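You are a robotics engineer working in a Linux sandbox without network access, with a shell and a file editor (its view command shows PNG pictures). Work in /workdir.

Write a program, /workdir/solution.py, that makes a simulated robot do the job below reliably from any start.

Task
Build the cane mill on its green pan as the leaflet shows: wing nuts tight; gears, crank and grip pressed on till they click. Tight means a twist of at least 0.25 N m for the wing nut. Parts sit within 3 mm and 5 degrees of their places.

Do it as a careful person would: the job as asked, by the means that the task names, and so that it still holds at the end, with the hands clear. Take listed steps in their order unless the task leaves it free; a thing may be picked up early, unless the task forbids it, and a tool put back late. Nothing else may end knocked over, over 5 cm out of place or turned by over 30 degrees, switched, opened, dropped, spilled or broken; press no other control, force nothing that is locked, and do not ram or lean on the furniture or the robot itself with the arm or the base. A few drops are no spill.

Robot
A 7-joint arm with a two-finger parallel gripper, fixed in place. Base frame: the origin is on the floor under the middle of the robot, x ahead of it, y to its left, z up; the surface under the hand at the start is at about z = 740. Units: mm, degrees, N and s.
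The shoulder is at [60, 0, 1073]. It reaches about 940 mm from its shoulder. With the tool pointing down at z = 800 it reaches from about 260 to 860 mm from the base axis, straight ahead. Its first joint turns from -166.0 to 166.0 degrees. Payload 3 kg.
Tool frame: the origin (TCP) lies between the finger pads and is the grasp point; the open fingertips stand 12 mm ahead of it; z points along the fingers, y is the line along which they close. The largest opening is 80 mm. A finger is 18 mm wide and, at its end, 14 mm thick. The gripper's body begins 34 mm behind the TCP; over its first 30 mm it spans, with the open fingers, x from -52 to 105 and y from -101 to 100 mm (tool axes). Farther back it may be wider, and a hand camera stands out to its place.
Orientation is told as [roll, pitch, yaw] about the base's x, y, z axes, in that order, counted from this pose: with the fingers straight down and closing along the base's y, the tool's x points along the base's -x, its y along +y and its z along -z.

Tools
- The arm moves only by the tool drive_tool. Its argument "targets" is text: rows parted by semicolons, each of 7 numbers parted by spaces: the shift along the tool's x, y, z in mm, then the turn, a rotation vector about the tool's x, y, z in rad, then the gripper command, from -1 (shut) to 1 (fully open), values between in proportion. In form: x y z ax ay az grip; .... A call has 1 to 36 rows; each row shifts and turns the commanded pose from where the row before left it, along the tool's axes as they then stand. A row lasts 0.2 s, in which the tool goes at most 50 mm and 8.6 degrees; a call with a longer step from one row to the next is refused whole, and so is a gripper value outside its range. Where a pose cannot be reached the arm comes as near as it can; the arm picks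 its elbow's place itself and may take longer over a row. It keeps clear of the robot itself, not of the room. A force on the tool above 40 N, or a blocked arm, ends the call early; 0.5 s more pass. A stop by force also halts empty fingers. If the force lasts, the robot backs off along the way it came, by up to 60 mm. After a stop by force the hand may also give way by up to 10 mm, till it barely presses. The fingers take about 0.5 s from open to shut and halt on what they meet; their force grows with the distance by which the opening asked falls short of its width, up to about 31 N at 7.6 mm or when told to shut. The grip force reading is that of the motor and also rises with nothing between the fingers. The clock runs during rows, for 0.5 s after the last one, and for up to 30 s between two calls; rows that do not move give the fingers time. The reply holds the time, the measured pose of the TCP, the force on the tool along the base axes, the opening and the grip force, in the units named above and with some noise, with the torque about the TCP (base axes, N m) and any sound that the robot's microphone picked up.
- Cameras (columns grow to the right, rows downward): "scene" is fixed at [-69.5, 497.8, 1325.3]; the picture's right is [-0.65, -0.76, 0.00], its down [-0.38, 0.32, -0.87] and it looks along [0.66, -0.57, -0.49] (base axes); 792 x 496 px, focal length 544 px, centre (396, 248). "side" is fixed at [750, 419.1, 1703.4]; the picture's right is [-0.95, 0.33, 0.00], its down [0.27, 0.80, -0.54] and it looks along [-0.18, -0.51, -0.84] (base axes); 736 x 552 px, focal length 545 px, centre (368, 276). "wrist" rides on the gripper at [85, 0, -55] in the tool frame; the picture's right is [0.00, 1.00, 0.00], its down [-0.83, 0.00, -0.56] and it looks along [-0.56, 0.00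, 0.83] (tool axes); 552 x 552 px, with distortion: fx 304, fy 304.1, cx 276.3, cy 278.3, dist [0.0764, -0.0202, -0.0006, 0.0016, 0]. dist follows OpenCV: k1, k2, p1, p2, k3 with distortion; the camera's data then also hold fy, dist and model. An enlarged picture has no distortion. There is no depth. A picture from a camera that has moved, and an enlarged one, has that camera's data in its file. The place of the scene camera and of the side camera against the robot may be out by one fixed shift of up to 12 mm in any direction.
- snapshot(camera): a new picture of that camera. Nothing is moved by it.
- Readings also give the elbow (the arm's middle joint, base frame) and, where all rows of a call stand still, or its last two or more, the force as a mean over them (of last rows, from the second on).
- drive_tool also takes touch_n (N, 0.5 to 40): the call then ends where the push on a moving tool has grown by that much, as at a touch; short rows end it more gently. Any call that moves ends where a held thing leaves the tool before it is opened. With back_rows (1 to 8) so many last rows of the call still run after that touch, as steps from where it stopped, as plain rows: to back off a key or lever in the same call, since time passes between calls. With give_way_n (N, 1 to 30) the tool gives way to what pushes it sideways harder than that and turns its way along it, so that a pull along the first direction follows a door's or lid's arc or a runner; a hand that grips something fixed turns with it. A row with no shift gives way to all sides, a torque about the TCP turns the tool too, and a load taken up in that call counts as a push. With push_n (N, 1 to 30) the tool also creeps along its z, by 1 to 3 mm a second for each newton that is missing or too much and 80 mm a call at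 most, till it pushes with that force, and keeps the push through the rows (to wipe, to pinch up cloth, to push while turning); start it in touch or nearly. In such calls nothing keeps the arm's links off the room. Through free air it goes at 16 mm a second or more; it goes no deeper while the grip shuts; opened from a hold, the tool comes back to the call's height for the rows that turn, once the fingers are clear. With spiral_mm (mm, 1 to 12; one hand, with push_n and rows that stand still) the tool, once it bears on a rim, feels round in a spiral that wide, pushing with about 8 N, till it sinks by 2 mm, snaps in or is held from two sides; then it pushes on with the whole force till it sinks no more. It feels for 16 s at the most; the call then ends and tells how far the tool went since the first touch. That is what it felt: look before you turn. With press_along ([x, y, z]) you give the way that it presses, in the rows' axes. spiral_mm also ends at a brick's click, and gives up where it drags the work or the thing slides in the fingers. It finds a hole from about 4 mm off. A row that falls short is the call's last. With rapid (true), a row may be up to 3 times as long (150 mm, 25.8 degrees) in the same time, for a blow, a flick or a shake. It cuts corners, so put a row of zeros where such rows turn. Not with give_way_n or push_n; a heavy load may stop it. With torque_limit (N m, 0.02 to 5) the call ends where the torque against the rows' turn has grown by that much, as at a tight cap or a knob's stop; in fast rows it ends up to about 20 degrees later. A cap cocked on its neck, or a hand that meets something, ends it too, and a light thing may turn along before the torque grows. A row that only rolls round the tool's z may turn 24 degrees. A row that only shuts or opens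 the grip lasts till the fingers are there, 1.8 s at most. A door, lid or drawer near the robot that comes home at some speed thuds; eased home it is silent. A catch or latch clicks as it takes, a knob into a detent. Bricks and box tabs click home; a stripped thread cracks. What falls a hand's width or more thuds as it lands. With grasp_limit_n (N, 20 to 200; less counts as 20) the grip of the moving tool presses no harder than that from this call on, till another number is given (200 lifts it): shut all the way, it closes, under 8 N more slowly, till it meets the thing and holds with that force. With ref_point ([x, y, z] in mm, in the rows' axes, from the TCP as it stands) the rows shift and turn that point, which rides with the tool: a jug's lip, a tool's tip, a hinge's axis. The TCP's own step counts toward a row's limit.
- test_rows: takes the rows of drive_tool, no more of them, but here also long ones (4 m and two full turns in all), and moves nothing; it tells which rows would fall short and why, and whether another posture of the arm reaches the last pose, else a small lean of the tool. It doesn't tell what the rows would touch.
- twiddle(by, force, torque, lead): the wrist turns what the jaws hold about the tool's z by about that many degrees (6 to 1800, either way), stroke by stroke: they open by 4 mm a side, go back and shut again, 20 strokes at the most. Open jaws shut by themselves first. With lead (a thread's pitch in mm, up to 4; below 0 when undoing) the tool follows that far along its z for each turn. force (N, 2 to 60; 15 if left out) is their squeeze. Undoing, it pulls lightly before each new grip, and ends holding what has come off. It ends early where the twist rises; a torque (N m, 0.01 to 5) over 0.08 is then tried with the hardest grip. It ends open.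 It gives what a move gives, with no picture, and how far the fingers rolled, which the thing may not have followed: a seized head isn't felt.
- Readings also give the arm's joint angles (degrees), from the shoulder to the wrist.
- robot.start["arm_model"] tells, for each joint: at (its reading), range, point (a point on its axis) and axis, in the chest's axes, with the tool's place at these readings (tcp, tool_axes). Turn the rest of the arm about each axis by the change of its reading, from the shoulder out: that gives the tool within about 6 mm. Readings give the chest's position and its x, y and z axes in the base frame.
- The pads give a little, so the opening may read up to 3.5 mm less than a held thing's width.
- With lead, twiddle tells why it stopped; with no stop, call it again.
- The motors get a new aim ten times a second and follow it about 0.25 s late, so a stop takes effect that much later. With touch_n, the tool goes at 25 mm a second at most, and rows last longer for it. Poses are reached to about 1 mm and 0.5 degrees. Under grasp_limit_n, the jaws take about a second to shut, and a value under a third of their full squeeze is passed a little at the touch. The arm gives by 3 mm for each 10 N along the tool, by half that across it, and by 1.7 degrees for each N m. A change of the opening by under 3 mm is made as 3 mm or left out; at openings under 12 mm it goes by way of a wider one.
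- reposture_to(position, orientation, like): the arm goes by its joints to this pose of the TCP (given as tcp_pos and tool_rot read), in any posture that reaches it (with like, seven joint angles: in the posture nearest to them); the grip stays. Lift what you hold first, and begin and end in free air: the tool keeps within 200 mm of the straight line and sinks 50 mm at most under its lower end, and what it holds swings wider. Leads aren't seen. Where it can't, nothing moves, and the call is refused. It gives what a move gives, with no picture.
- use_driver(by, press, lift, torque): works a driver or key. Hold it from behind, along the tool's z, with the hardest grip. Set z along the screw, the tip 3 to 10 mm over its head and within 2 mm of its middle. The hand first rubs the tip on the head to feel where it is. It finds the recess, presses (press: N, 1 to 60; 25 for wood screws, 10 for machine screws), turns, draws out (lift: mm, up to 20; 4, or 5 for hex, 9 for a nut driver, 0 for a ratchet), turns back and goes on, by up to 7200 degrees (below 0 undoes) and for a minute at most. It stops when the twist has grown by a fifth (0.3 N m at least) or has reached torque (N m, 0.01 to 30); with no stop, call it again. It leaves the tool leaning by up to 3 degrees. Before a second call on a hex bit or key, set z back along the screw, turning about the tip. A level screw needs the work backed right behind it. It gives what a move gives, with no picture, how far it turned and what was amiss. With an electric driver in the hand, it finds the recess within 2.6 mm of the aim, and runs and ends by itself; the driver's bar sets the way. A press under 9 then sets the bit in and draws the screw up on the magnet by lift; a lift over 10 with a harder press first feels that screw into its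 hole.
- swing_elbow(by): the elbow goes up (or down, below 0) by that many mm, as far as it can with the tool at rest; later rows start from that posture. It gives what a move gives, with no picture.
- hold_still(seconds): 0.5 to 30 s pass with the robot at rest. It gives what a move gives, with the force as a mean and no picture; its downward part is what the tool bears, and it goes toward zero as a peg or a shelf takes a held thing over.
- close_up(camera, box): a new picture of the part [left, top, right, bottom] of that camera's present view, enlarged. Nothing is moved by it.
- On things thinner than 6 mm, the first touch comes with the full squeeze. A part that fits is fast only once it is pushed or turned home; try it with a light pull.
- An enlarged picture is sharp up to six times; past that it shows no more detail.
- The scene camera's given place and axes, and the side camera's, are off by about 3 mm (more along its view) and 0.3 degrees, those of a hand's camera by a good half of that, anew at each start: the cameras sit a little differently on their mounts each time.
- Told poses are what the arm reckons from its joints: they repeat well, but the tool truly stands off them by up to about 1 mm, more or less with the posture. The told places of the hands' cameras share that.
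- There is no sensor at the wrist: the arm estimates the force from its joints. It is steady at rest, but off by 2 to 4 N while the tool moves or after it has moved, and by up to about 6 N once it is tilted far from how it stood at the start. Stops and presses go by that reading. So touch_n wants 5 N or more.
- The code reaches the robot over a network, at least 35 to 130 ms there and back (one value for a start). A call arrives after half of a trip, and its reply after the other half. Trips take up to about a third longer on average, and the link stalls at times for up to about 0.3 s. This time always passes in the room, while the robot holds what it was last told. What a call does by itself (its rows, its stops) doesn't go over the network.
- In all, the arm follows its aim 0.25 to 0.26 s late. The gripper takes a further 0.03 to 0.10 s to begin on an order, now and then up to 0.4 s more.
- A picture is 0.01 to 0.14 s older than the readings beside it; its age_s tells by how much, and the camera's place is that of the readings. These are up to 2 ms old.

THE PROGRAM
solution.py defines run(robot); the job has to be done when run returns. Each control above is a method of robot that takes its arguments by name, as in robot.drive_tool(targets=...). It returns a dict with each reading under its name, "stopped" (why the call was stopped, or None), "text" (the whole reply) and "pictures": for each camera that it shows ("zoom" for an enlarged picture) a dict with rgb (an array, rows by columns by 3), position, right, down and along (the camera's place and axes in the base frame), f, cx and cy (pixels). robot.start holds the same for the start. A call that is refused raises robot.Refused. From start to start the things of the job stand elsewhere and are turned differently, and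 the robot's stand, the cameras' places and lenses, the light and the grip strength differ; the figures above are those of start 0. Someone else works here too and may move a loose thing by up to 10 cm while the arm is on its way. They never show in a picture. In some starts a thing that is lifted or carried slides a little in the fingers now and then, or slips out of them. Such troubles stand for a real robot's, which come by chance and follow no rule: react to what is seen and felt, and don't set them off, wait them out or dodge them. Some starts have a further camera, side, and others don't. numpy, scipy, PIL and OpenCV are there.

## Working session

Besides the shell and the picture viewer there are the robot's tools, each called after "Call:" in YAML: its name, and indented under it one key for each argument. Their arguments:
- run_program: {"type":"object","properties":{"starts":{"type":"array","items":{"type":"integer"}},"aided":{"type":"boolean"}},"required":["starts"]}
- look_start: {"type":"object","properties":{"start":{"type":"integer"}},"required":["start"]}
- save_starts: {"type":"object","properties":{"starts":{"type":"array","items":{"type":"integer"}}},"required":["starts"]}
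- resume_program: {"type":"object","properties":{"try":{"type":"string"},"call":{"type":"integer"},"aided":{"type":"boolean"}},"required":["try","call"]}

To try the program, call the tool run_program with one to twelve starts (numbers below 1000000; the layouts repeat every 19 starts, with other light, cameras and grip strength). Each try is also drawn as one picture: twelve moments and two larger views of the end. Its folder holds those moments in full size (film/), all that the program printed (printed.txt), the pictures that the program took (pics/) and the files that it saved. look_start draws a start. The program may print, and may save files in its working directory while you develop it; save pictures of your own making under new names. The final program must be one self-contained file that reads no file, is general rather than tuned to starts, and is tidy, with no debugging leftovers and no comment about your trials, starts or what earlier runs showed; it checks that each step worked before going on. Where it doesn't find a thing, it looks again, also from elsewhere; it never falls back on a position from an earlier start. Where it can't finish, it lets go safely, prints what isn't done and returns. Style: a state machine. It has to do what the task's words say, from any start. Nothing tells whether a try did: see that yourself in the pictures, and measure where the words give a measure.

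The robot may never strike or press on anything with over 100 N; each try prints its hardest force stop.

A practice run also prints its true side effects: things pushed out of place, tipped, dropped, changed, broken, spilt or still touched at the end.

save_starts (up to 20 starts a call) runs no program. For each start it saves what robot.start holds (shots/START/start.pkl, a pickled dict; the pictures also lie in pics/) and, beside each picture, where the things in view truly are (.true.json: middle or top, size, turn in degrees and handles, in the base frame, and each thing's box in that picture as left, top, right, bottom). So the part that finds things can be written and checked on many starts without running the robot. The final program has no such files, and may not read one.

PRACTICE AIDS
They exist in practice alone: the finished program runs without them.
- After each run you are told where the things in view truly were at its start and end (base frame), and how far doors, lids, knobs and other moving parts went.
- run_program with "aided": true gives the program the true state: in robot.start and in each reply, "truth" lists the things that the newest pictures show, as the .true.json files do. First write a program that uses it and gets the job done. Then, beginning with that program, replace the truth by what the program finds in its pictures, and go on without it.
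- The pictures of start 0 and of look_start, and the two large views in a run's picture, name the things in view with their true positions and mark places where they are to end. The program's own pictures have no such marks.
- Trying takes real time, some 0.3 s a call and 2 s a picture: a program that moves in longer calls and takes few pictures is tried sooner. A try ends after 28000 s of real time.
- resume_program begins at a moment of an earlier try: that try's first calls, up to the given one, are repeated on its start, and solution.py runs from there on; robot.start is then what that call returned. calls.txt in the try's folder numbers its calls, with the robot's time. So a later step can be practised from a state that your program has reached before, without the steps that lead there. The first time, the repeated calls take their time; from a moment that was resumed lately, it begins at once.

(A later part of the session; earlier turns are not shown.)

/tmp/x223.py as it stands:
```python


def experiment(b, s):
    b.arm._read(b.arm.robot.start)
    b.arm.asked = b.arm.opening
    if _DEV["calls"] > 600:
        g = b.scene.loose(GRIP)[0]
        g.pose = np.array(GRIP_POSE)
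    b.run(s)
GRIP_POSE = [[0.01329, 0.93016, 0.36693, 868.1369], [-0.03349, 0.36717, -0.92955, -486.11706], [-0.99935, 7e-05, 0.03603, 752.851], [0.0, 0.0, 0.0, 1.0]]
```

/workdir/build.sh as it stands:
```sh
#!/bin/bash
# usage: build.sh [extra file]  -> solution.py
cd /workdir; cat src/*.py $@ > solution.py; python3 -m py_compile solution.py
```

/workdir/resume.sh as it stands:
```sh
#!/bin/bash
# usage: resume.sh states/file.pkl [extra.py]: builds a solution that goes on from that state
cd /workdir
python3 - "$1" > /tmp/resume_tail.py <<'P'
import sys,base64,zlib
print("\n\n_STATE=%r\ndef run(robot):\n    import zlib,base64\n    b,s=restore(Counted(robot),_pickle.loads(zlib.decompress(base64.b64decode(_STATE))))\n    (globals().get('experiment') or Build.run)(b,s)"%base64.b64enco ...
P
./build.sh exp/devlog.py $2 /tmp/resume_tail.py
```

```bash
cd /workdir; cut -c1-170 runs/063_start230/log.txt | grep -v "posture\|stray\|doubt\|puzzled" | grep -n "" | sed -n 1,140p | grep -i "STATE\|LOST\|check\|stroke\|move\|width\|rescue" | head -90; ./resume.sh runs/060_start223/states/0046_choose.pkl /tmp/x223.py
```

```text
11:[502 967s] STATE choose wing nut
15:[508 972s]   move 11.67 True grasp at [-1.3  4.8 10. ] w 48.6 tilt [2.] at [722.6  76.3 749.6]
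16:[508 972s] STATE approach wing nut
18:[511 1001s] STATE grasp wing nut
20:[515 1007s]   width 45.4 48.6 29.9 [-0.2 -1.1  1.6]
21:[515 1007s] STATE lift wing nut
23:[517 1010s] STATE carry wing nut
27:[521 1033s] STATE align wing nut
30:[525 1036s] STATE insert wing nut
33:[527 1038s] STATE free_part wing nut
34:[528 1039s] STATE align wing nut
37:[532 1042s] STATE insert wing nut
40:[534 1044s] STATE free_part wing nut
42:[535 1049s] STATE insert wing nut
45:[537 1050s] STATE free_part wing nut
46:[538 1052s] STATE align wing nut
49:[542 1055s] STATE insert wing nut
52:[544 1056s] STATE free_part wing nut
54:[545 1062s] STATE insert wing nut
57:[547 1063s] STATE free_part wing nut
58:[548 1065s] STATE carry wing nut
62:[553 1074s] STATE recover wing nut
63:[553 1074s]   LOST stopped in row 4: the held thing left the tool; the commanded pose is now the measured one 0.0 [734.4  78.6 873.6]
64:[555 1078s] STATE search wing nut
66:[557 1080s] STATE check wing nut
68:[558 1080s]   check True 0.62 5.88 0.32 False
69:[558 1080s] STATE thread wing nut
71:[567 1094s]   stroke 245.4 True 0.84 0.14
72:[568 1096s] STATE check wing nut
74:[569 1096s]   check True 0.8 -0.32 0.54 True
75:[569 1096s] STATE begin_step wing nut
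76:[569 1096s] STATE locate_seat wing nut
77:[569 1096s] STATE choose wing nut
78:[569 1096s] STATE search wing nut
82:[573 1102s] STATE choose wing nut
84:[576 1108s]   move 3.64 True grasp at [ 0.  0. 18.] w 48.6 tilt [0.1] at [745.   44.2 751. ]
85:[576 1108s] STATE approach wing nut
87:[581 1115s] STATE grasp wing nut
89:[585 1121s]   width 46.6 48.6 30.3 [-1.1 -2.   1.6]
90:[585 1121s] STATE lift wing nut
92:[587 1123s] STATE carry wing nut
94:[594 1137s] STATE align wing nut
97:[598 1140s] STATE insert wing nut
100:[600 1142s] STATE release wing nut
101:[602 1144s] STATE check wing nut
103:[603 1144s]   check True 0.55 8.53 0.06 False
104:[603 1144s] STATE thread wing nut
106:[612 1157s]   stroke 144.6 False 0.88 8.41
107:[618 1166s]   stroke 179.6 False 0.9 7.23
108:[624 1175s]   stroke 180.3 False 0.87 6.48
109:[630 1185s]   stroke 179.9 False 0.86 5.69
110:[636 1194s]   stroke 180.4 False 0.88 4.69
111:[642 1204s]   stroke 178.5 False 0.88 3.95
112:[648 1213s]   stroke 178.8 False 0.87 3.28
113:[654 1222s]   stroke 181.2 False 0.85 2.61
114:[660 1232s]   stroke 179.3 False 0.87 1.78
115:[666 1240s]   stroke 179.7 False 0.87 1.25
116:[672 1250s]   stroke 181.1 False 0.86 0.31
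117:[678 1259s]   stroke 178.9 False 0.85 -0.28
118:[684 1269s]   stroke 179.1 True 0.84 -0.12
119:[685 1270s] STATE check wing nut
121:[686 1270s]   check True 0.45 -0.34 0.31 True
122:[686 1270s] STATE begin_step wing nut
123:[686 1270s] STATE locate_seat brass gear
126:[688 1274s] STATE choose brass gear
128:[693 1279s]   move 0.9 True grasp at [ 0.  0. 28.] w 26 tilt [0.1] at [ 447.2 -222.3  754.2]
129:[693 1279s] STATE approach brass gear
131:[696 1283s] STATE grasp brass gear
133:[700 1288s]   width 25.6 26 29.8 [-0.2 -1.4  1.4]
134:[700 1288s] STATE lift brass gear
136:[702 1290s] STATE carry brass gear
138:[707 1299s] STATE align brass gear
```

Call:
resume_program:
  try: "059_start223"
  call: 60
  aided: true

```text
start 223: the program ran to its end; ended at 1263 s after 793 calls; force stops 0; side effects: none; picture: runs/064_start223/film.png
truly, at the start (base frame, mm): side roller middle [718.0, 429.0, 767.0], turned 175.0 degrees; side roller middle [848.0, 217.0, 810.0], turned 19.0 degrees; drive roller middle [562.0, 126.0, 767.0], turned 82.0 degrees; spacer sleeve middle [554.0, 323.0, 796.0], turned -104.0 degrees; spacer sleeve middle [535.0, 245.0, 796.0], turned -104.0 degrees; mill bridge middle [704.0, -519.0, 750.0], turned -92.0 degrees; juice strainer middle [743.0, -54.0, 756.0], turned -6.0 degrees; wing nut middle [486.0, 16.0, 751.0], turned -79.0 degrees; wing nut middle [472.0, 125.0, 751.0], turned -77.0 degrees; brass gear middle [396.0, -362.0, 754.0], turned -25.0 degrees; steel gear middle [780.0, -136.0, 752.0], turned 99.0 degrees; steel gear middle [566.0, -504.0, 752.0], turned 110.0 degrees; mill crank middle [461.0, -103.0, 752.0], turned -98.0 degrees; crank grip middle [828.0, -439.0, 754.0], turned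 89.0 degrees
truly, at the end (base frame, mm): side roller middle [632.0, -44.0, 852.0], turned -162.0 degrees; side roller middle [632.0, -156.0, 852.0], turned 139.0 degrees; drive roller middle [632.0, -101.0, 865.0], turned 22.0 degrees; spacer sleeve middle [632.0, -225.0, 828.0], turned 88.0 degrees; spacer sleeve middle [633.0, 25.0, 828.0], turned 80.0 degrees; mill bridge middle [632.0, -101.0, 886.0], turned -90.0 degrees; juice strainer middle [561.0, -101.0, 786.0], turned -17.0 degrees; wing nut middle [632.0, 25.0, 907.0], turned 37.0 degrees; wing nut middle [632.0, -225.0, 907.0], turned 22.0 degrees; brass gear middle [632.0, -101.0, 911.0], turned 172.0 degrees; steel gear middle [633.0, -156.0, 910.0], turned 9.0 degrees; steel gear middle [632.0, -44.0, 910.0], turned 138.0 degrees; mill crank middle [633.0, -155.0, 946.0], turned -90.0 degrees; crank grip middle [633.0, -212.0, 966.0], turned 70.0 degrees
Looking again for: grip
Looking again for: grip
The crank slipped from the fingers.
Looking again for: crank
The grip slipped from the fingers.
Looking again for: grip
Done.
```

```bash
cd /workdir; python3 final.py; cp solution.py tmp/final_v4.py; rm -rf tmp/src_v4; cp -r src tmp/src_v4; grep -n "log(\|checkpoint\|truth\|open(" solution.py | head; sed -n 1,40p solution.py
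```

```text
2776 lines
697:    r, g, b = np.log(cv2.GaussianBlur(rgb.astype(np.float32), (0, 0), 1.0) + 4).transpose(2, 0, 1)
2167:        light = np.log(cv2.remap(picture.tones[..., 0], pixels, None, cv2.INTER_LINEAR) + 10)
"""Builds the small cane mill on its green pan, in the order of the leaflet.

Poses are 4 x 4 matrices; units are mm, degrees, N and s.
"""
import collections
import functools
import itertools
import math

import cv2
import numpy as np
from scipy.spatial import cKDTree
from scipy.spatial.transform import Rotation

TABLE_Z = 740.0
X, Y, Z = np.eye(3)


# ---------------------------------------------------------------- poses

def pose(rot=None, at=(0, 0, 0)):
    T = np.eye(4)
    if rot is not None:
        T[:3, :3] = rot
    T[:3, 3] = at
    return T


def shift(x, y, z):
    return pose(at=(x, y, z))


def turn(axis, degrees):
    return pose(Rotation.from_rotvec(np.asarray(axis) * math.radians(degrees)).as_matrix())


def screw(v):
    """Pose from a shift (mm) and a rotation vector (rad)."""
    return pose(Rotation.from_rotvec(v[3:]).as_matrix(), v[:3])
```

Call:
run_program:
  starts: [235,236,237,240,241,242,243,244,245,246,247,248]
  aided: false

```text
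start 235: the program ran to its end; ended at 985 s after 686 calls; force stops 0; side effects: none; picture: runs/065_start235/film.png
truly, at the start (base frame, mm): side roller middle [478.0, 389.0, 810.0], turned -116.0 degrees; side roller middle [724.0, -4.0, 810.0], turned -9.0 degrees; drive roller middle [714.0, 124.0, 822.0], turned 14.0 degrees; spacer sleeve middle [572.0, 333.0, 796.0], turned -93.0 degrees; spacer sleeve middle [567.0, 253.0, 796.0], turned -93.0 degrees; mill bridge middle [697.0, -429.0, 750.0], turned 113.0 degrees; juice strainer middle [843.0, 339.0, 756.0], turned 124.0 degrees; wing nut middle [364.0, 96.0, 751.0], turned 173.0 degrees; wing nut middle [376.0, 37.0, 751.0], turned 72.0 degrees; brass gear middle [327.0, -312.0, 754.0], turned 151.0 degrees; steel gear middle [376.0, -66.0, 752.0], turned -40.0 degrees; steel gear middle [358.0, -196.0, 752.0], turned 22.0 degrees; mill crank middle [706.0, -177.0, 752.0], turned 39.0 degrees; crank grip middle [506.0, -474.0, 754.0], turned 5.0 degrees; peg board middle [569.0, 293.0, 754.0], turned -93.0 degrees; roller rack middle [645.0, 330.0, 749.0], turned -90.0 degrees
truly, at the end (base frame, mm): side roller middle [582.0, 56.0, 852.0], turned -118.0 degrees; side roller middle [582.0, -56.0, 852.0], turned -62.0 degrees; drive roller middle [582.0, 0.0, 865.0], turned -158.0 degrees; spacer sleeve middle [582.0, -124.0, 828.0], turned 34.0 degrees; spacer sleeve middle [582.0, 125.0, 828.0], turned 85.0 degrees; mill bridge middle [582.0, 1.0, 886.0], turned 90.0 degrees; juice strainer middle [511.0, 1.0, 786.0], turned -52.0 degrees; wing nut middle [582.0, -125.0, 907.0], turned 141.0 degrees; wing nut middle [582.0, 125.0, 907.0], turned 53.0 degrees;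 brass gear middle [582.0, 0.0, 911.0], turned -159.0 degrees; steel gear middle [582.0, -56.0, 910.0], turned -82.0 degrees; steel gear middle [582.0, 57.0, 910.0], turned 108.0 degrees; mill crank middle [581.0, -54.0, 947.0], turned -91.0 degrees; crank grip middle [581.0, -110.0, 967.0], turned -6.0 degrees
Done.

start 236: the program ran to its end; ended at 1055 s after 730 calls; force stops 0; side effects: none; picture: runs/065_start236/film.png
truly, at the start (base frame, mm): side roller middle [481.0, 407.0, 810.0], turned 62.0 degrees; side roller middle [802.0, 323.0, 810.0], turned -121.0 degrees; drive roller middle [703.0, 479.0, 822.0], turned -120.0 degrees; spacer sleeve middle [560.0, 424.0, 796.0], turned -90.0 degrees; spacer sleeve middle [561.0, 344.0, 796.0], turned -90.0 degrees; mill bridge middle [616.0, -360.0, 750.0], turned 102.0 degrees; juice strainer middle [718.0, 125.0, 756.0], turned 38.0 degrees; wing nut middle [481.0, 249.0, 751.0], turned -129.0 degrees; wing nut middle [332.0, 224.0, 751.0], turned -127.0 degrees; brass gear middle [339.0, -444.0, 754.0], turned -28.0 degrees; steel gear middle [444.0, -193.0, 752.0], turned -8.0 degrees; steel gear middle [484.0, -296.0, 752.0], turned -177.0 degrees; mill crank middle [349.0, -16.0, 752.0], turned 118.0 degrees; crank grip middle [719.0, -368.0, 754.0], turned -113.0 degrees; peg board middle [560.0, 384.0, 754.0], turned -90.0 degrees; roller rack middle [645.0, 330.0, 749.0], turned -90.0 degrees
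truly, at the end (base frame, mm): side roller middle [582.0, 56.0, 852.0], turned 78.0 degrees; side roller middle [582.0, -56.0, 852.0], turned 0.0 degrees; drive roller middle [582.0, -1.0, 865.0], turned 38.0 degrees; spacer sleeve middle [582.0, -125.0, 828.0], turned 163.0 degrees; spacer sleeve middle [582.0, 125.0, 828.0], turned -176.0 degrees; mill bridge middle [582.0, 0.0, 886.0], turned 90.0 degrees; juice strainer middle [511.0, 0.0, 786.0], turned 14.0 degrees; wing nut middle [582.0, 125.0, 907.0], turned 109.0 degrees; wing nut middle [582.0, -125.0, 907.0], turned 124.0 degrees; brass gear middle [583.0, -1.0, 911.0], turned 40.0 degrees; steel gear middle [583.0, 56.0, 910.0], turned -23.0 degrees; steel gear middle [581.0, -56.0, 910.0], turned -153.0 degrees; mill crank middle [583.0, -55.0, 947.0], turned -90.0 degrees; crank grip middle [583.0, -112.0, 966.0], turned -66.0 degrees
Looking again for: crank
Done.

start 237: the program ran to its end; ended at 1110 s after 750 calls; force stops 0; side effects: none; picture: runs/065_start237/film.png
truly, at the start (base frame, mm): side roller middle [756.0, 462.0, 767.0], turned -83.0 degrees; side roller middle [727.0, 81.0, 810.0], turned -57.0 degrees; drive roller middle [766.0, 329.0, 822.0], turned -7.0 degrees; spacer sleeve middle [536.0, 395.0, 796.0], turned -98.0 degrees; spacer sleeve middle [525.0, 315.0, 796.0], turned -98.0 degrees; mill bridge middle [643.0, -384.0, 750.0], turned -88.0 degrees; juice strainer middle [327.0, 90.0, 756.0], turned 18.0 degrees; wing nut middle [357.0, 342.0, 751.0], turned -140.0 degrees; wing nut middle [436.0, 291.0, 751.0], turned -153.0 degrees; brass gear middle [426.0, -274.0, 754.0], turned 85.0 degrees; steel gear middle [696.0, -97.0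, 752.0], turned 100.0 degrees; steel gear middle [400.0, -389.0, 752.0], turned 64.0 degrees; mill crank middle [286.0, -115.0, 752.0], turned -108.0 degrees; crank grip middle [761.0, -297.0, 754.0], turned -168.0 degrees
truly, at the end (base frame, mm): side roller middle [582.0, -56.0, 852.0], turned -114.0 degrees; side roller middle [582.0, 56.0, 852.0], turned -2.0 degrees; drive roller middle [582.0, 0.0, 865.0], turned 153.0 degrees; spacer sleeve middle [582.0, -126.0, 828.0], turned -37.0 degrees; spacer sleeve middle [582.0, 125.0, 828.0], turned 56.0 degrees; mill bridge middle [582.0, 1.0, 886.0], turned 90.0 degrees; juice strainer middle [511.0, 0.0, 786.0], turned -14.0 degrees; wing nut middle [582.0, 125.0, 907.0], turned -39.0 degrees; wing nut middle [582.0, -125.0, 907.0], turned -132.0 degrees; brass gear middle [583.0, 0.0, 911.0], turned -23.0 degrees; steel gear middle [582.0, -56.0, 910.0], turned -123.0 degrees; steel gear middle [582.0, 56.0, 910.0], turned -154.0 degrees; mill crank middle [582.0, -54.0, 947.0], turned -91.0 degrees; crank grip middle [581.0, -111.0, 967.0], turned -28.0 degrees
The crank slipped from the fingers.
Looking again for: crank
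The crank slipped from the fingers.
Looking again for: crank
Done.

start 240: the program ran to its end; ended at 1215 s after 778 calls; force stops 0; side effects: none; picture: runs/065_start240/film.png
truly, at the start (base frame, mm): side roller middle [889.0, 325.0, 810.0], turned -139.0 degrees; side roller middle [574.0, 154.0, 768.0], turned -63.0 degrees; drive roller middle [777.0, -96.0, 822.0], turned 48.0 degrees; spacer sleeve middle [520.0, 259.0, 796.0], turned -66.0 degrees; spacer sleeve middle [548.0, 206.0, 800.0], turned -79.0 degrees; mill bridge middle [489.0, -424.0, 750.0], turned -99.0 degrees; juice strainer middle [772.0, 65.0, 756.0], turned -36.0 degrees; wing nut middle [632.0, 260.0, 751.0], turned 99.0 degrees; wing nut middle [499.0, 388.0, 751.0], turned 175.0 degrees; brass gear middle [753.0, -536.0, 754.0], turned -29.0 degrees; steel gear middle [687.0, -373.0, 752.0], turned 174.0 degrees; steel gear middle [393.0, -100.0, 752.0], turned 176.0 degrees; mill crank middle [741.0, -268.0, 752.0], turned 25.0 degrees; crank grip middle [627.0, -547.0, 754.0], turned 151.0 degrees
truly, at the end (base frame, mm): side roller middle [632.0, -106.0, 852.0], turned 7.0 degrees; side roller middle [632.0, 6.0, 852.0], turned -157.0 degrees; drive roller middle [632.0, -50.0, 865.0], turned -8.0 degrees; spacer sleeve middle [632.0, 75.0, 828.0], turned 67.0 degrees; spacer sleeve middle [632.0, -175.0, 828.0], turned -60.0 degrees; mill bridge middle [633.0, -50.0, 886.0], turned -90.0 degrees; juice strainer middle [562.0, -50.0, 786.0], turned -75.0 degrees; wing nut middle [632.0, -175.0, 907.0], turned 47.0 degrees; wing nut middle [632.0, 75.0, 907.0], turned 122.0 degrees; brass gear middle [632.0, -51.0, 911.0], turned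 -122.0 degrees; steel gear middle [633.0, -106.0, 910.0], turned 8.0 degrees; steel gear middle [633.0, 6.0, 910.0], turned -25.0 degrees; mill crank middle [633.0, -105.0, 947.0], turned -90.0 degrees; crank grip middle [633.0, -161.0, 967.0], turned -96.0 degrees
The bridge slipped from the fingers.
Looking again for: bridge
Looking again for: brass gear
Done.

start 241: the program ran to its end; ended at 1233 s after 777 calls; force stops 0; side effects: none; picture: runs/065_start241/film.png
truly, at the start (base frame, mm): side roller middle [817.0, 458.0, 810.0], turned -128.0 degrees; side roller middle [764.0, 403.0, 767.0], turned -90.0 degrees; drive roller middle [367.0, 283.0, 822.0], turned 29.0 degrees; spacer sleeve middle [469.0, 442.0, 796.0], turned -108.0 degrees; spacer sleeve middle [444.0, 366.0, 796.0], turned -108.0 degrees; mill bridge middle [615.0, -293.0, 750.0], turned -89.0 degrees; juice strainer middle [391.0, 107.0, 756.0], turned 113.0 degrees; wing nut middle [734.0, 271.0, 751.0], turned 15.0 degrees; wing nut middle [447.0, 534.0, 751.0], turned 148.0 degrees; brass gear middle [713.0, -134.0, 754.0], turned -176.0 degrees; steel gear middle [706.0, 98.0, 752.0], turned 21.0 degrees; steel gear middle [443.0, -224.0, 752.0], turned -32.0 degrees; mill crank middle [545.0, -304.0, 752.0], turned -87.0 degrees; crank grip middle [786.0, -206.0, 754.0], turned -175.0 degrees
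truly, at the end (base frame, mm): side roller middle [582.0, 44.0, 852.0], turned -6.0 degrees; side roller middle [582.0, 156.0, 852.0], turned 125.0 degrees; drive roller middle [582.0, 99.0, 865.0], turned 100.0 degrees; spacer sleeve middle [582.0, -25.0, 828.0], turned -81.0 degrees; spacer sleeve middle [583.0, 225.0, 828.0], turned 100.0 degrees; mill bridge middle [582.0, 99.0, 886.0], turned 90.0 degrees; juice strainer middle [511.0, 99.0, 786.0], turned 104.0 degrees; wing nut middle [582.0, -25.0, 907.0], turned 82.0 degrees; wing nut middle [582.0, 225.0, 907.0], turned -88.0 degrees; brass gear middle [583.0, 99.0, 911.0], turned 74.0 degrees; steel gear middle [582.0, 43.0, 910.0], turned -57.0 degrees; steel gear middle [583.0, 156.0, 910.0], turned 73.0 degrees; mill crank middle [583.0, 44.0, 946.0], turned -90.0 degrees; crank grip middle [583.0, -12.0, 966.0], turned -127.0 degrees
The grip slipped from the fingers.
Looking again for: grip
Done.

start 242: the program ran to its end; ended at 1422 s after 913 calls; force stops 0; side effects: none; picture: runs/065_start242/film.png
truly, at the start (base frame, mm): side roller middle [718.0, 429.0, 767.0], turned 175.0 degrees; side roller middle [848.0, 217.0, 810.0], turned 19.0 degrees; drive roller middle [562.0, 126.0, 767.0], turned 82.0 degrees; spacer sleeve middle [554.0, 323.0, 796.0], turned -104.0 degrees; spacer sleeve middle [535.0, 245.0, 796.0], turned -104.0 degrees; mill bridge middle [704.0, -519.0, 750.0], turned -92.0 degrees; juice strainer middle [743.0, -54.0, 756.0], turned -6.0 degrees; wing nut middle [486.0, 17.0, 751.0], turned -79.0 degrees; wing nut middle [472.0, 125.0, 751.0], turned -77.0 degrees; brass gear middle [396.0, -362.0, 754.0], turned -25.0 degrees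; steel gear middle [780.0, -136.0, 752.0], turned 99.0 degrees; steel gear middle [566.0, -504.0, 752.0], turned 110.0 degrees; mill crank middle [461.0, -103.0, 752.0], turned -98.0 degrees; crank grip middle [828.0, -439.0, 754.0], turned 89.0 degrees
truly, at the end (base frame, mm): side roller middle [632.0, -44.0, 852.0], turned -145.0 degrees; side roller middle [632.0, -156.0, 852.0], turned 149.0 degrees; drive roller middle [632.0, -101.0, 865.0], turned 39.0 degrees; spacer sleeve middle [632.0, -225.0, 828.0], turned -168.0 degrees; spacer sleeve middle [632.0, 25.0, 828.0], turned -139.0 degrees; mill bridge middle [632.0, -100.0, 886.0], turned -90.0 degrees; juice strainer middle [561.0, -100.0, 786.0], turned -19.0 degrees; wing nut middle [632.0, 25.0, 907.0], turned -44.0 degrees; wing nut middle [632.0, -225.0, 907.0], turned 89.0 degrees; brass gear middle [632.0, -101.0, 911.0], turned -155.0 degrees; steel gear middle [633.0, -156.0, 910.0], turned 9.0 degrees; steel gear middle [632.0, -45.0, 910.0], turned -57.0 degrees; mill crank middle [633.0, -155.0, 946.0], turned -90.0 degrees; crank grip middle [633.0, -212.0, 966.0], turned -169.0 degrees
The steel gear slipped from the fingers.
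Looking again for: steel gear
The steel gear slipped from the fingers.
Looking again for: steel gear
The crank slipped from the fingers.
Looking again for: crank
The grip slipped from the fingers.
Looking again for: grip
Done.

start 243: the program ran to its end; ended at 949 s after 631 calls; force stops 0; side effects: none; picture: runs/065_start243/film.png
truly, at the start (base frame, mm): side roller middle [846.0, 211.0, 810.0], turned -157.0 degrees; side roller middle [729.0, 60.0, 810.0], turned -12.0 degrees; drive roller middle [411.0, 124.0, 822.0], turned -108.0 degrees; spacer sleeve middle [500.0, 275.0, 796.0], turned -84.0 degrees; spacer sleeve middle [509.0, 195.0, 796.0], turned -84.0 degrees; mill bridge middle [716.0, -413.0, 750.0], turned -80.0 degrees; juice strainer middle [348.0, -95.0, 756.0], turned 100.0 degrees; wing nut middle [768.0, 129.0, 751.0], turned -176.0 degrees; wing nut middle [686.0, -25.0, 751.0], turned -112.0 degrees; brass gear middle [405.0, -273.0, 754.0], turned 54.0 degrees; steel gear middle [449.0, -448.0, 752.0], turned -56.0 degrees; steel gear middle [584.0, -492.0, 752.0], turned 149.0 degrees; mill crank middle [589.0, -339.0, 752.0], turned 107.0 degrees; crank grip middle [400.0, -559.0, 754.0], turned 155.0 degrees
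truly, at the end (base frame, mm): side roller middle [582.0, -156.0, 852.0], turned -29.0 degrees; side roller middle [582.0, -44.0, 852.0], turned 112.0 degrees; drive roller middle [582.0, -101.0, 865.0], turned -137.0 degrees; spacer sleeve middle [582.0, -225.0, 828.0], turned -38.0 degrees; spacer sleeve middle [582.0, 25.0, 828.0], turned -49.0 degrees; mill bridge middle [583.0, -100.0, 886.0], turned -90.0 degrees; juice strainer middle [512.0, -100.0, 786.0], turned 114.0 degrees; wing nut middle [582.0, -225.0, 907.0], turned 19.0 degrees; wing nut middle [582.0, 25.0, 907.0], turned -124.0 degrees; brass gear middle [583.0, -101.0, 911.0], turned -32.0 degrees; steel gear middle [583.0, -44.0, 910.0], turned 49.0 degrees; steel gear middle [582.0, -157.0, 910.0], turned -112.0 degrees; mill crank middle [583.0, -155.0, 947.0], turned -90.0 degrees; crank grip middle [583.0, -212.0, 966.0], turned -74.0 degrees
Done.

start 244: the simulator could not run this start; take another

start 245: the program ran to its end; ended at 1126 s after 738 calls; force stops 0; side effects: none; picture: runs/065_start245/film.png
truly, at the start (base frame, mm): side roller middle [874.0, 324.0, 767.0], turned 90.0 degrees; side roller middle [759.0, 301.0, 767.0], turned 54.0 degrees; drive roller middle [355.0, 130.0, 822.0], turned -97.0 degrees; spacer sleeve middle [516.0, 329.0, 796.0], turned -82.0 degrees; spacer sleeve middle [527.0, 250.0, 796.0], turned -82.0 degrees; mill bridge middle [651.0, -435.0, 750.0], turned -48.0 degrees; juice strainer middle [438.0, 349.0, 756.0], turned -64.0 degrees; wing nut middle [504.0, 468.0, 751.0], turned 138.0 degrees; wing nut middle [715.0, 194.0, 751.0], turned -12.0 degrees; brass gear middle [473.0, -438.0,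 754.0], turned -36.0 degrees; steel gear middle [434.0, 66.0, 752.0], turned -179.0 degrees; steel gear middle [678.0, 77.0, 752.0], turned -116.0 degrees; mill crank middle [393.0, -143.0, 752.0], turned 144.0 degrees; crank grip middle [624.0, -223.0, 754.0], turned -111.0 degrees
truly, at the end (base frame, mm): side roller middle [582.0, -56.0, 852.0], turned -2.0 degrees; side roller middle [582.0, 56.0, 852.0], turned 40.0 degrees; drive roller middle [582.0, 0.0, 865.0], turned -132.0 degrees; spacer sleeve middle [582.0, -125.0, 828.0], turned -73.0 degrees; spacer sleeve middle [582.0, 125.0, 828.0], turned -150.0 degrees; mill bridge middle [582.0, 0.0, 886.0], turned -90.0 degrees; juice strainer middle [511.0, 0.0, 786.0], turned -67.0 degrees; wing nut middle [582.0, 125.0, 907.0], turned -117.0 degrees; wing nut middle [582.0, -125.0, 907.0], turned -126.0 degrees; brass gear middle [583.0, -1.0, 911.0], turned 42.0 degrees; steel gear middle [582.0, 56.0, 910.0], turned -122.0 degrees; steel gear middle [582.0, -56.0, 910.0], turned 172.0 degrees; mill crank middle [583.0, -55.0, 947.0], turned -90.0 degrees; crank grip middle [583.0, -112.0, 966.0], turned 14.0 degrees
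Done.

start 246: the simulator could not run this start; take another

start 247: the program ran to its end; ended at 1122 s after 787 calls; force stops 0; side effects: none; picture: runs/065_start247/film.png
truly, at the start (base frame, mm): side roller middle [791.0, 204.0, 810.0], turned -142.0 degrees; side roller middle [760.0, -29.0, 810.0], turned -33.0 degrees; drive roller middle [717.0, 63.0, 822.0], turned 119.0 degrees; spacer sleeve middle [606.0, 293.0, 796.0], turned -78.0 degrees; spacer sleeve middle [622.0, 215.0, 796.0], turned -78.0 degrees; mill bridge middle [701.0, -474.0, 750.0], turned -97.0 degrees; juice strainer middle [443.0, 120.0, 756.0], turned -113.0 degrees; wing nut middle [404.0, 269.0, 751.0], turned -48.0 degrees; wing nut middle [464.0, -109.0, 751.0], turned -134.0 degrees; brass gear middle [420.0, -387.0, 754.0], turned -168.0 degrees; steel gear middle [412.0, -490.0, 752.0], turned 95.0 degrees; steel gear middle [558.0, -641.0, 752.0], turned -70.0 degrees; mill crank middle [480.0, -239.0, 752.0], turned 108.0 degrees; crank grip middle [596.0, -459.0, 754.0], turned -101.0 degrees; peg board middle [614.0, 254.0, 754.0], turned -78.0 degrees
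truly, at the end (base frame, mm): side roller middle [632.0, -156.0, 852.0], turned -29.0 degrees; side roller middle [632.0, -44.0, 852.0], turned 31.0 degrees; drive roller middle [632.0, -101.0, 865.0], turned -159.0 degrees; spacer sleeve middle [632.0, -225.0, 828.0], turned 169.0 degrees; spacer sleeve middle [632.0, 25.0, 828.0], turned -164.0 degrees; mill bridge middle [632.0, -100.0, 886.0], turned -90.0 degrees; juice strainer middle [562.0, -100.0, 786.0], turned -141.0 degrees; wing nut middle [632.0, -225.0, 907.0], turned 57.0 degrees; wing nut middle [632.0, 25.0, 907.0], turned 121.0 degrees; brass gear middle [632.0, -101.0, 911.0], turned 107.0 degrees; steel gear middle [632.0, -44.0, 910.0], turned -123.0 degrees; steel gear middle [632.0, -157.0, 910.0], turned -90.0 degrees; mill crank middle [632.0, -155.0, 947.0], turned -90.0 degrees; crank grip middle [633.0, -212.0, 966.0], turned -52.0 degrees
The sleeve slipped from the fingers.
Looking again for: sleeve
The bridge slipped from the fingers.
Looking again for: bridge
Looking again for: wing nut
The wing nut slipped from the fingers.
Looking again for: wing nut
The crank slipped from the fingers.
Looking again for: crank
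The grip slipped from the fingers.
Looking again for: grip
Done.

start 248: the program ran to its end; ended at 985 s after 656 calls; force stops 0; side effects: none; picture: runs/065_start248/film.png
truly, at the start (base frame, mm): side roller middle [573.0, 569.0, 810.0], turned -25.0 degrees; side roller middle [734.0, 491.0, 810.0], turned -81.0 degrees; drive roller middle [353.0, 357.0, 822.0], turned 14.0 degrees; spacer sleeve middle [528.0, 474.0, 796.0], turned -89.0 degrees; spacer sleeve middle [529.0, 394.0, 796.0], turned -89.0 degrees; mill bridge middle [715.0, -315.0, 750.0], turned -88.0 degrees; juice strainer middle [402.0, 171.0, 756.0], turned 153.0 degrees; wing nut middle [740.0, 354.0, 751.0], turned -128.0 degrees; wing nut middle [696.0, 11.0, 751.0], turned 135.0 degrees; brass gear middle [526.0, -302.0, 754.0], turned -124.0 degrees; steel gear middle [350.0, -222.0, 752.0], turned -138.0 degrees; steel gear middle [626.0, -466.0, 752.0], turned -117.0 degrees; mill crank middle [341.0, -75.0, 752.0], turned 57.0 degrees; crank grip middle [718.0, -88.0, 754.0], turned 96.0 degrees; peg board middle [528.0, 434.0, 754.0], turned -89.0 degrees
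truly, at the end (base frame, mm): side roller middle [582.0, 106.0, 852.0], turned 143.0 degrees; side roller middle [582.0, -6.0, 852.0], turned 26.0 degrees; drive roller middle [582.0, 50.0, 865.0], turned 158.0 degrees; spacer sleeve middle [583.0, -75.0, 828.0], turned -173.0 degrees; spacer sleeve middle [582.0, 175.0, 828.0], turned -147.0 degrees; mill bridge middle [583.0, 50.0, 886.0], turned -90.0 degrees; juice strainer middle [511.0, 49.0, 786.0], turned 113.0 degrees; wing nut middle [582.0, -75.0, 907.0], turned -45.0 degrees; wing nut middle [582.0, 175.0, 907.0], turned 73.0 degrees; brass gear middle [582.0, 49.0, 911.0], turned -63.0 degrees; steel gear middle [583.0, 106.0, 910.0], turned -24.0 degrees; steel gear middle [582.0, -6.0, 910.0], turned 75.0 degrees; mill crank middle [582.0, -4.0, 947.0], turned -90.0 degrees; crank grip middle [582.0, -61.0, 967.0], turned -11.0 degrees
Done.
```

View /workdir/runs/065_start247/film.png

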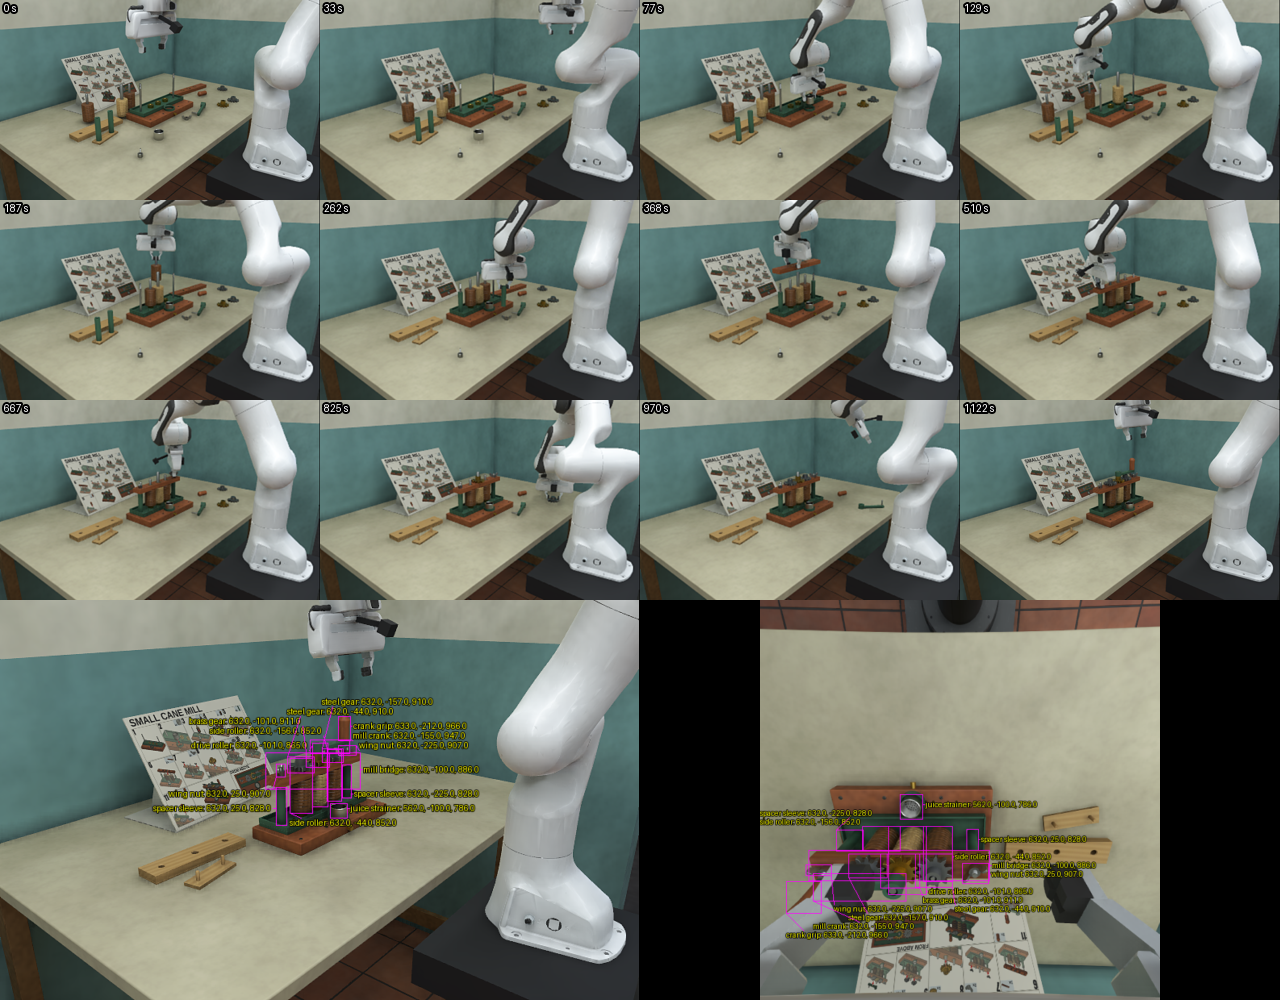

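```bash
cd /workdir; cmp solution.py tmp/final_v4.py && echo same; grep -n "#" solution.py | cut -c1-150; grep -n -i "trial\|start [0-9]\|earlier run\|debug\|TODO\|pickle\|import " solution.py; grep -n "print(" solution.py | cut -c1-160; tail -12 solution.py
```

```text
same
19:# ---------------------------------------------------------------- poses
91:# ---------------------------------------------------------------- shapes
220:# ---------------------------------------------------------------- the hand
226:# Boxes (x0, x1, y0, y1, z0, z1) in the tool frame, mirrored in y; a finger's y counts from its pad.
234:# Balls around the forearm and the wrist: (distance back along the forearm, offset along the wrist's axis, radius).
288:# ---------------------------------------------------------------- the things on the table
507:# ---------------------------------------------------------------- pictures
576:# ---------------------------------------------------------------- fitting shapes to edges
693:# ---------------------------------------------------------------- telling things by their colour
885:# ---------------------------------------------------------------- the arm
1062:# ---------------------------------------------------------------- what stands where
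1149:# ---------------------------------------------------------------- the leaflet's steps
1188:# ---------------------------------------------------------------- planning
1206:# grasp is the tool's pose and slew the turn that the closing fingers give the thing, both in the thing's frame;
1207:# span is the gap that the fingers need, width what is left of it, and drag a shift over the table instead of a lift,
1208:# for which the fingers may stay loose around the thing or, with no span, be shut and nudge it.
1446:    # ---- getting a thing out of a tight or distant spot
1646:    # ---- ways through free air
1787:# ---------------------------------------------------------------- looking
2229:# ---------------------------------------------------------------- the job
2289:    # ---- getting to know the table
2371:    # ---- taking a part
2524:    # ---- bringing it to its place
2672:    # ---- fastening it
2746:    # ---- ending
5:import collections
6:import functools
7:import itertools
8:import math
10:import cv2
11:import numpy as np
12:from scipy.spatial import cKDTree
13:from scipy.spatial.transform import Rotation
2261:                print(f"Trouble in {state.__name__}: {fault}")
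2353:        print("Looking again for: " + (", ".join(kind.name for kind, _ in scene.lost) or step.kind.name))
2517:        print(f"The {thing.kind.name} slipped from the fingers.")
2759:        print("Not done: " + ", ".join(step.kind.name for step in self.to_do) if self.to_do else "Done.")
2771:        print("Not done: the mill's base was not found.")
            thing = self.scene.held
            thing.pose = arm.tool @ self.scene.in_hand
            arm.line(raised(arm.aim, self.scene.floor - thing.corners[:, 2].min()), 25, touch_n=6)
            self.let_go()
        if self.scene.of(BASE):
            return self.finish
        print("Not done: the mill's base was not found.")
        return None


def run(robot):
    Build(robot).run()
```

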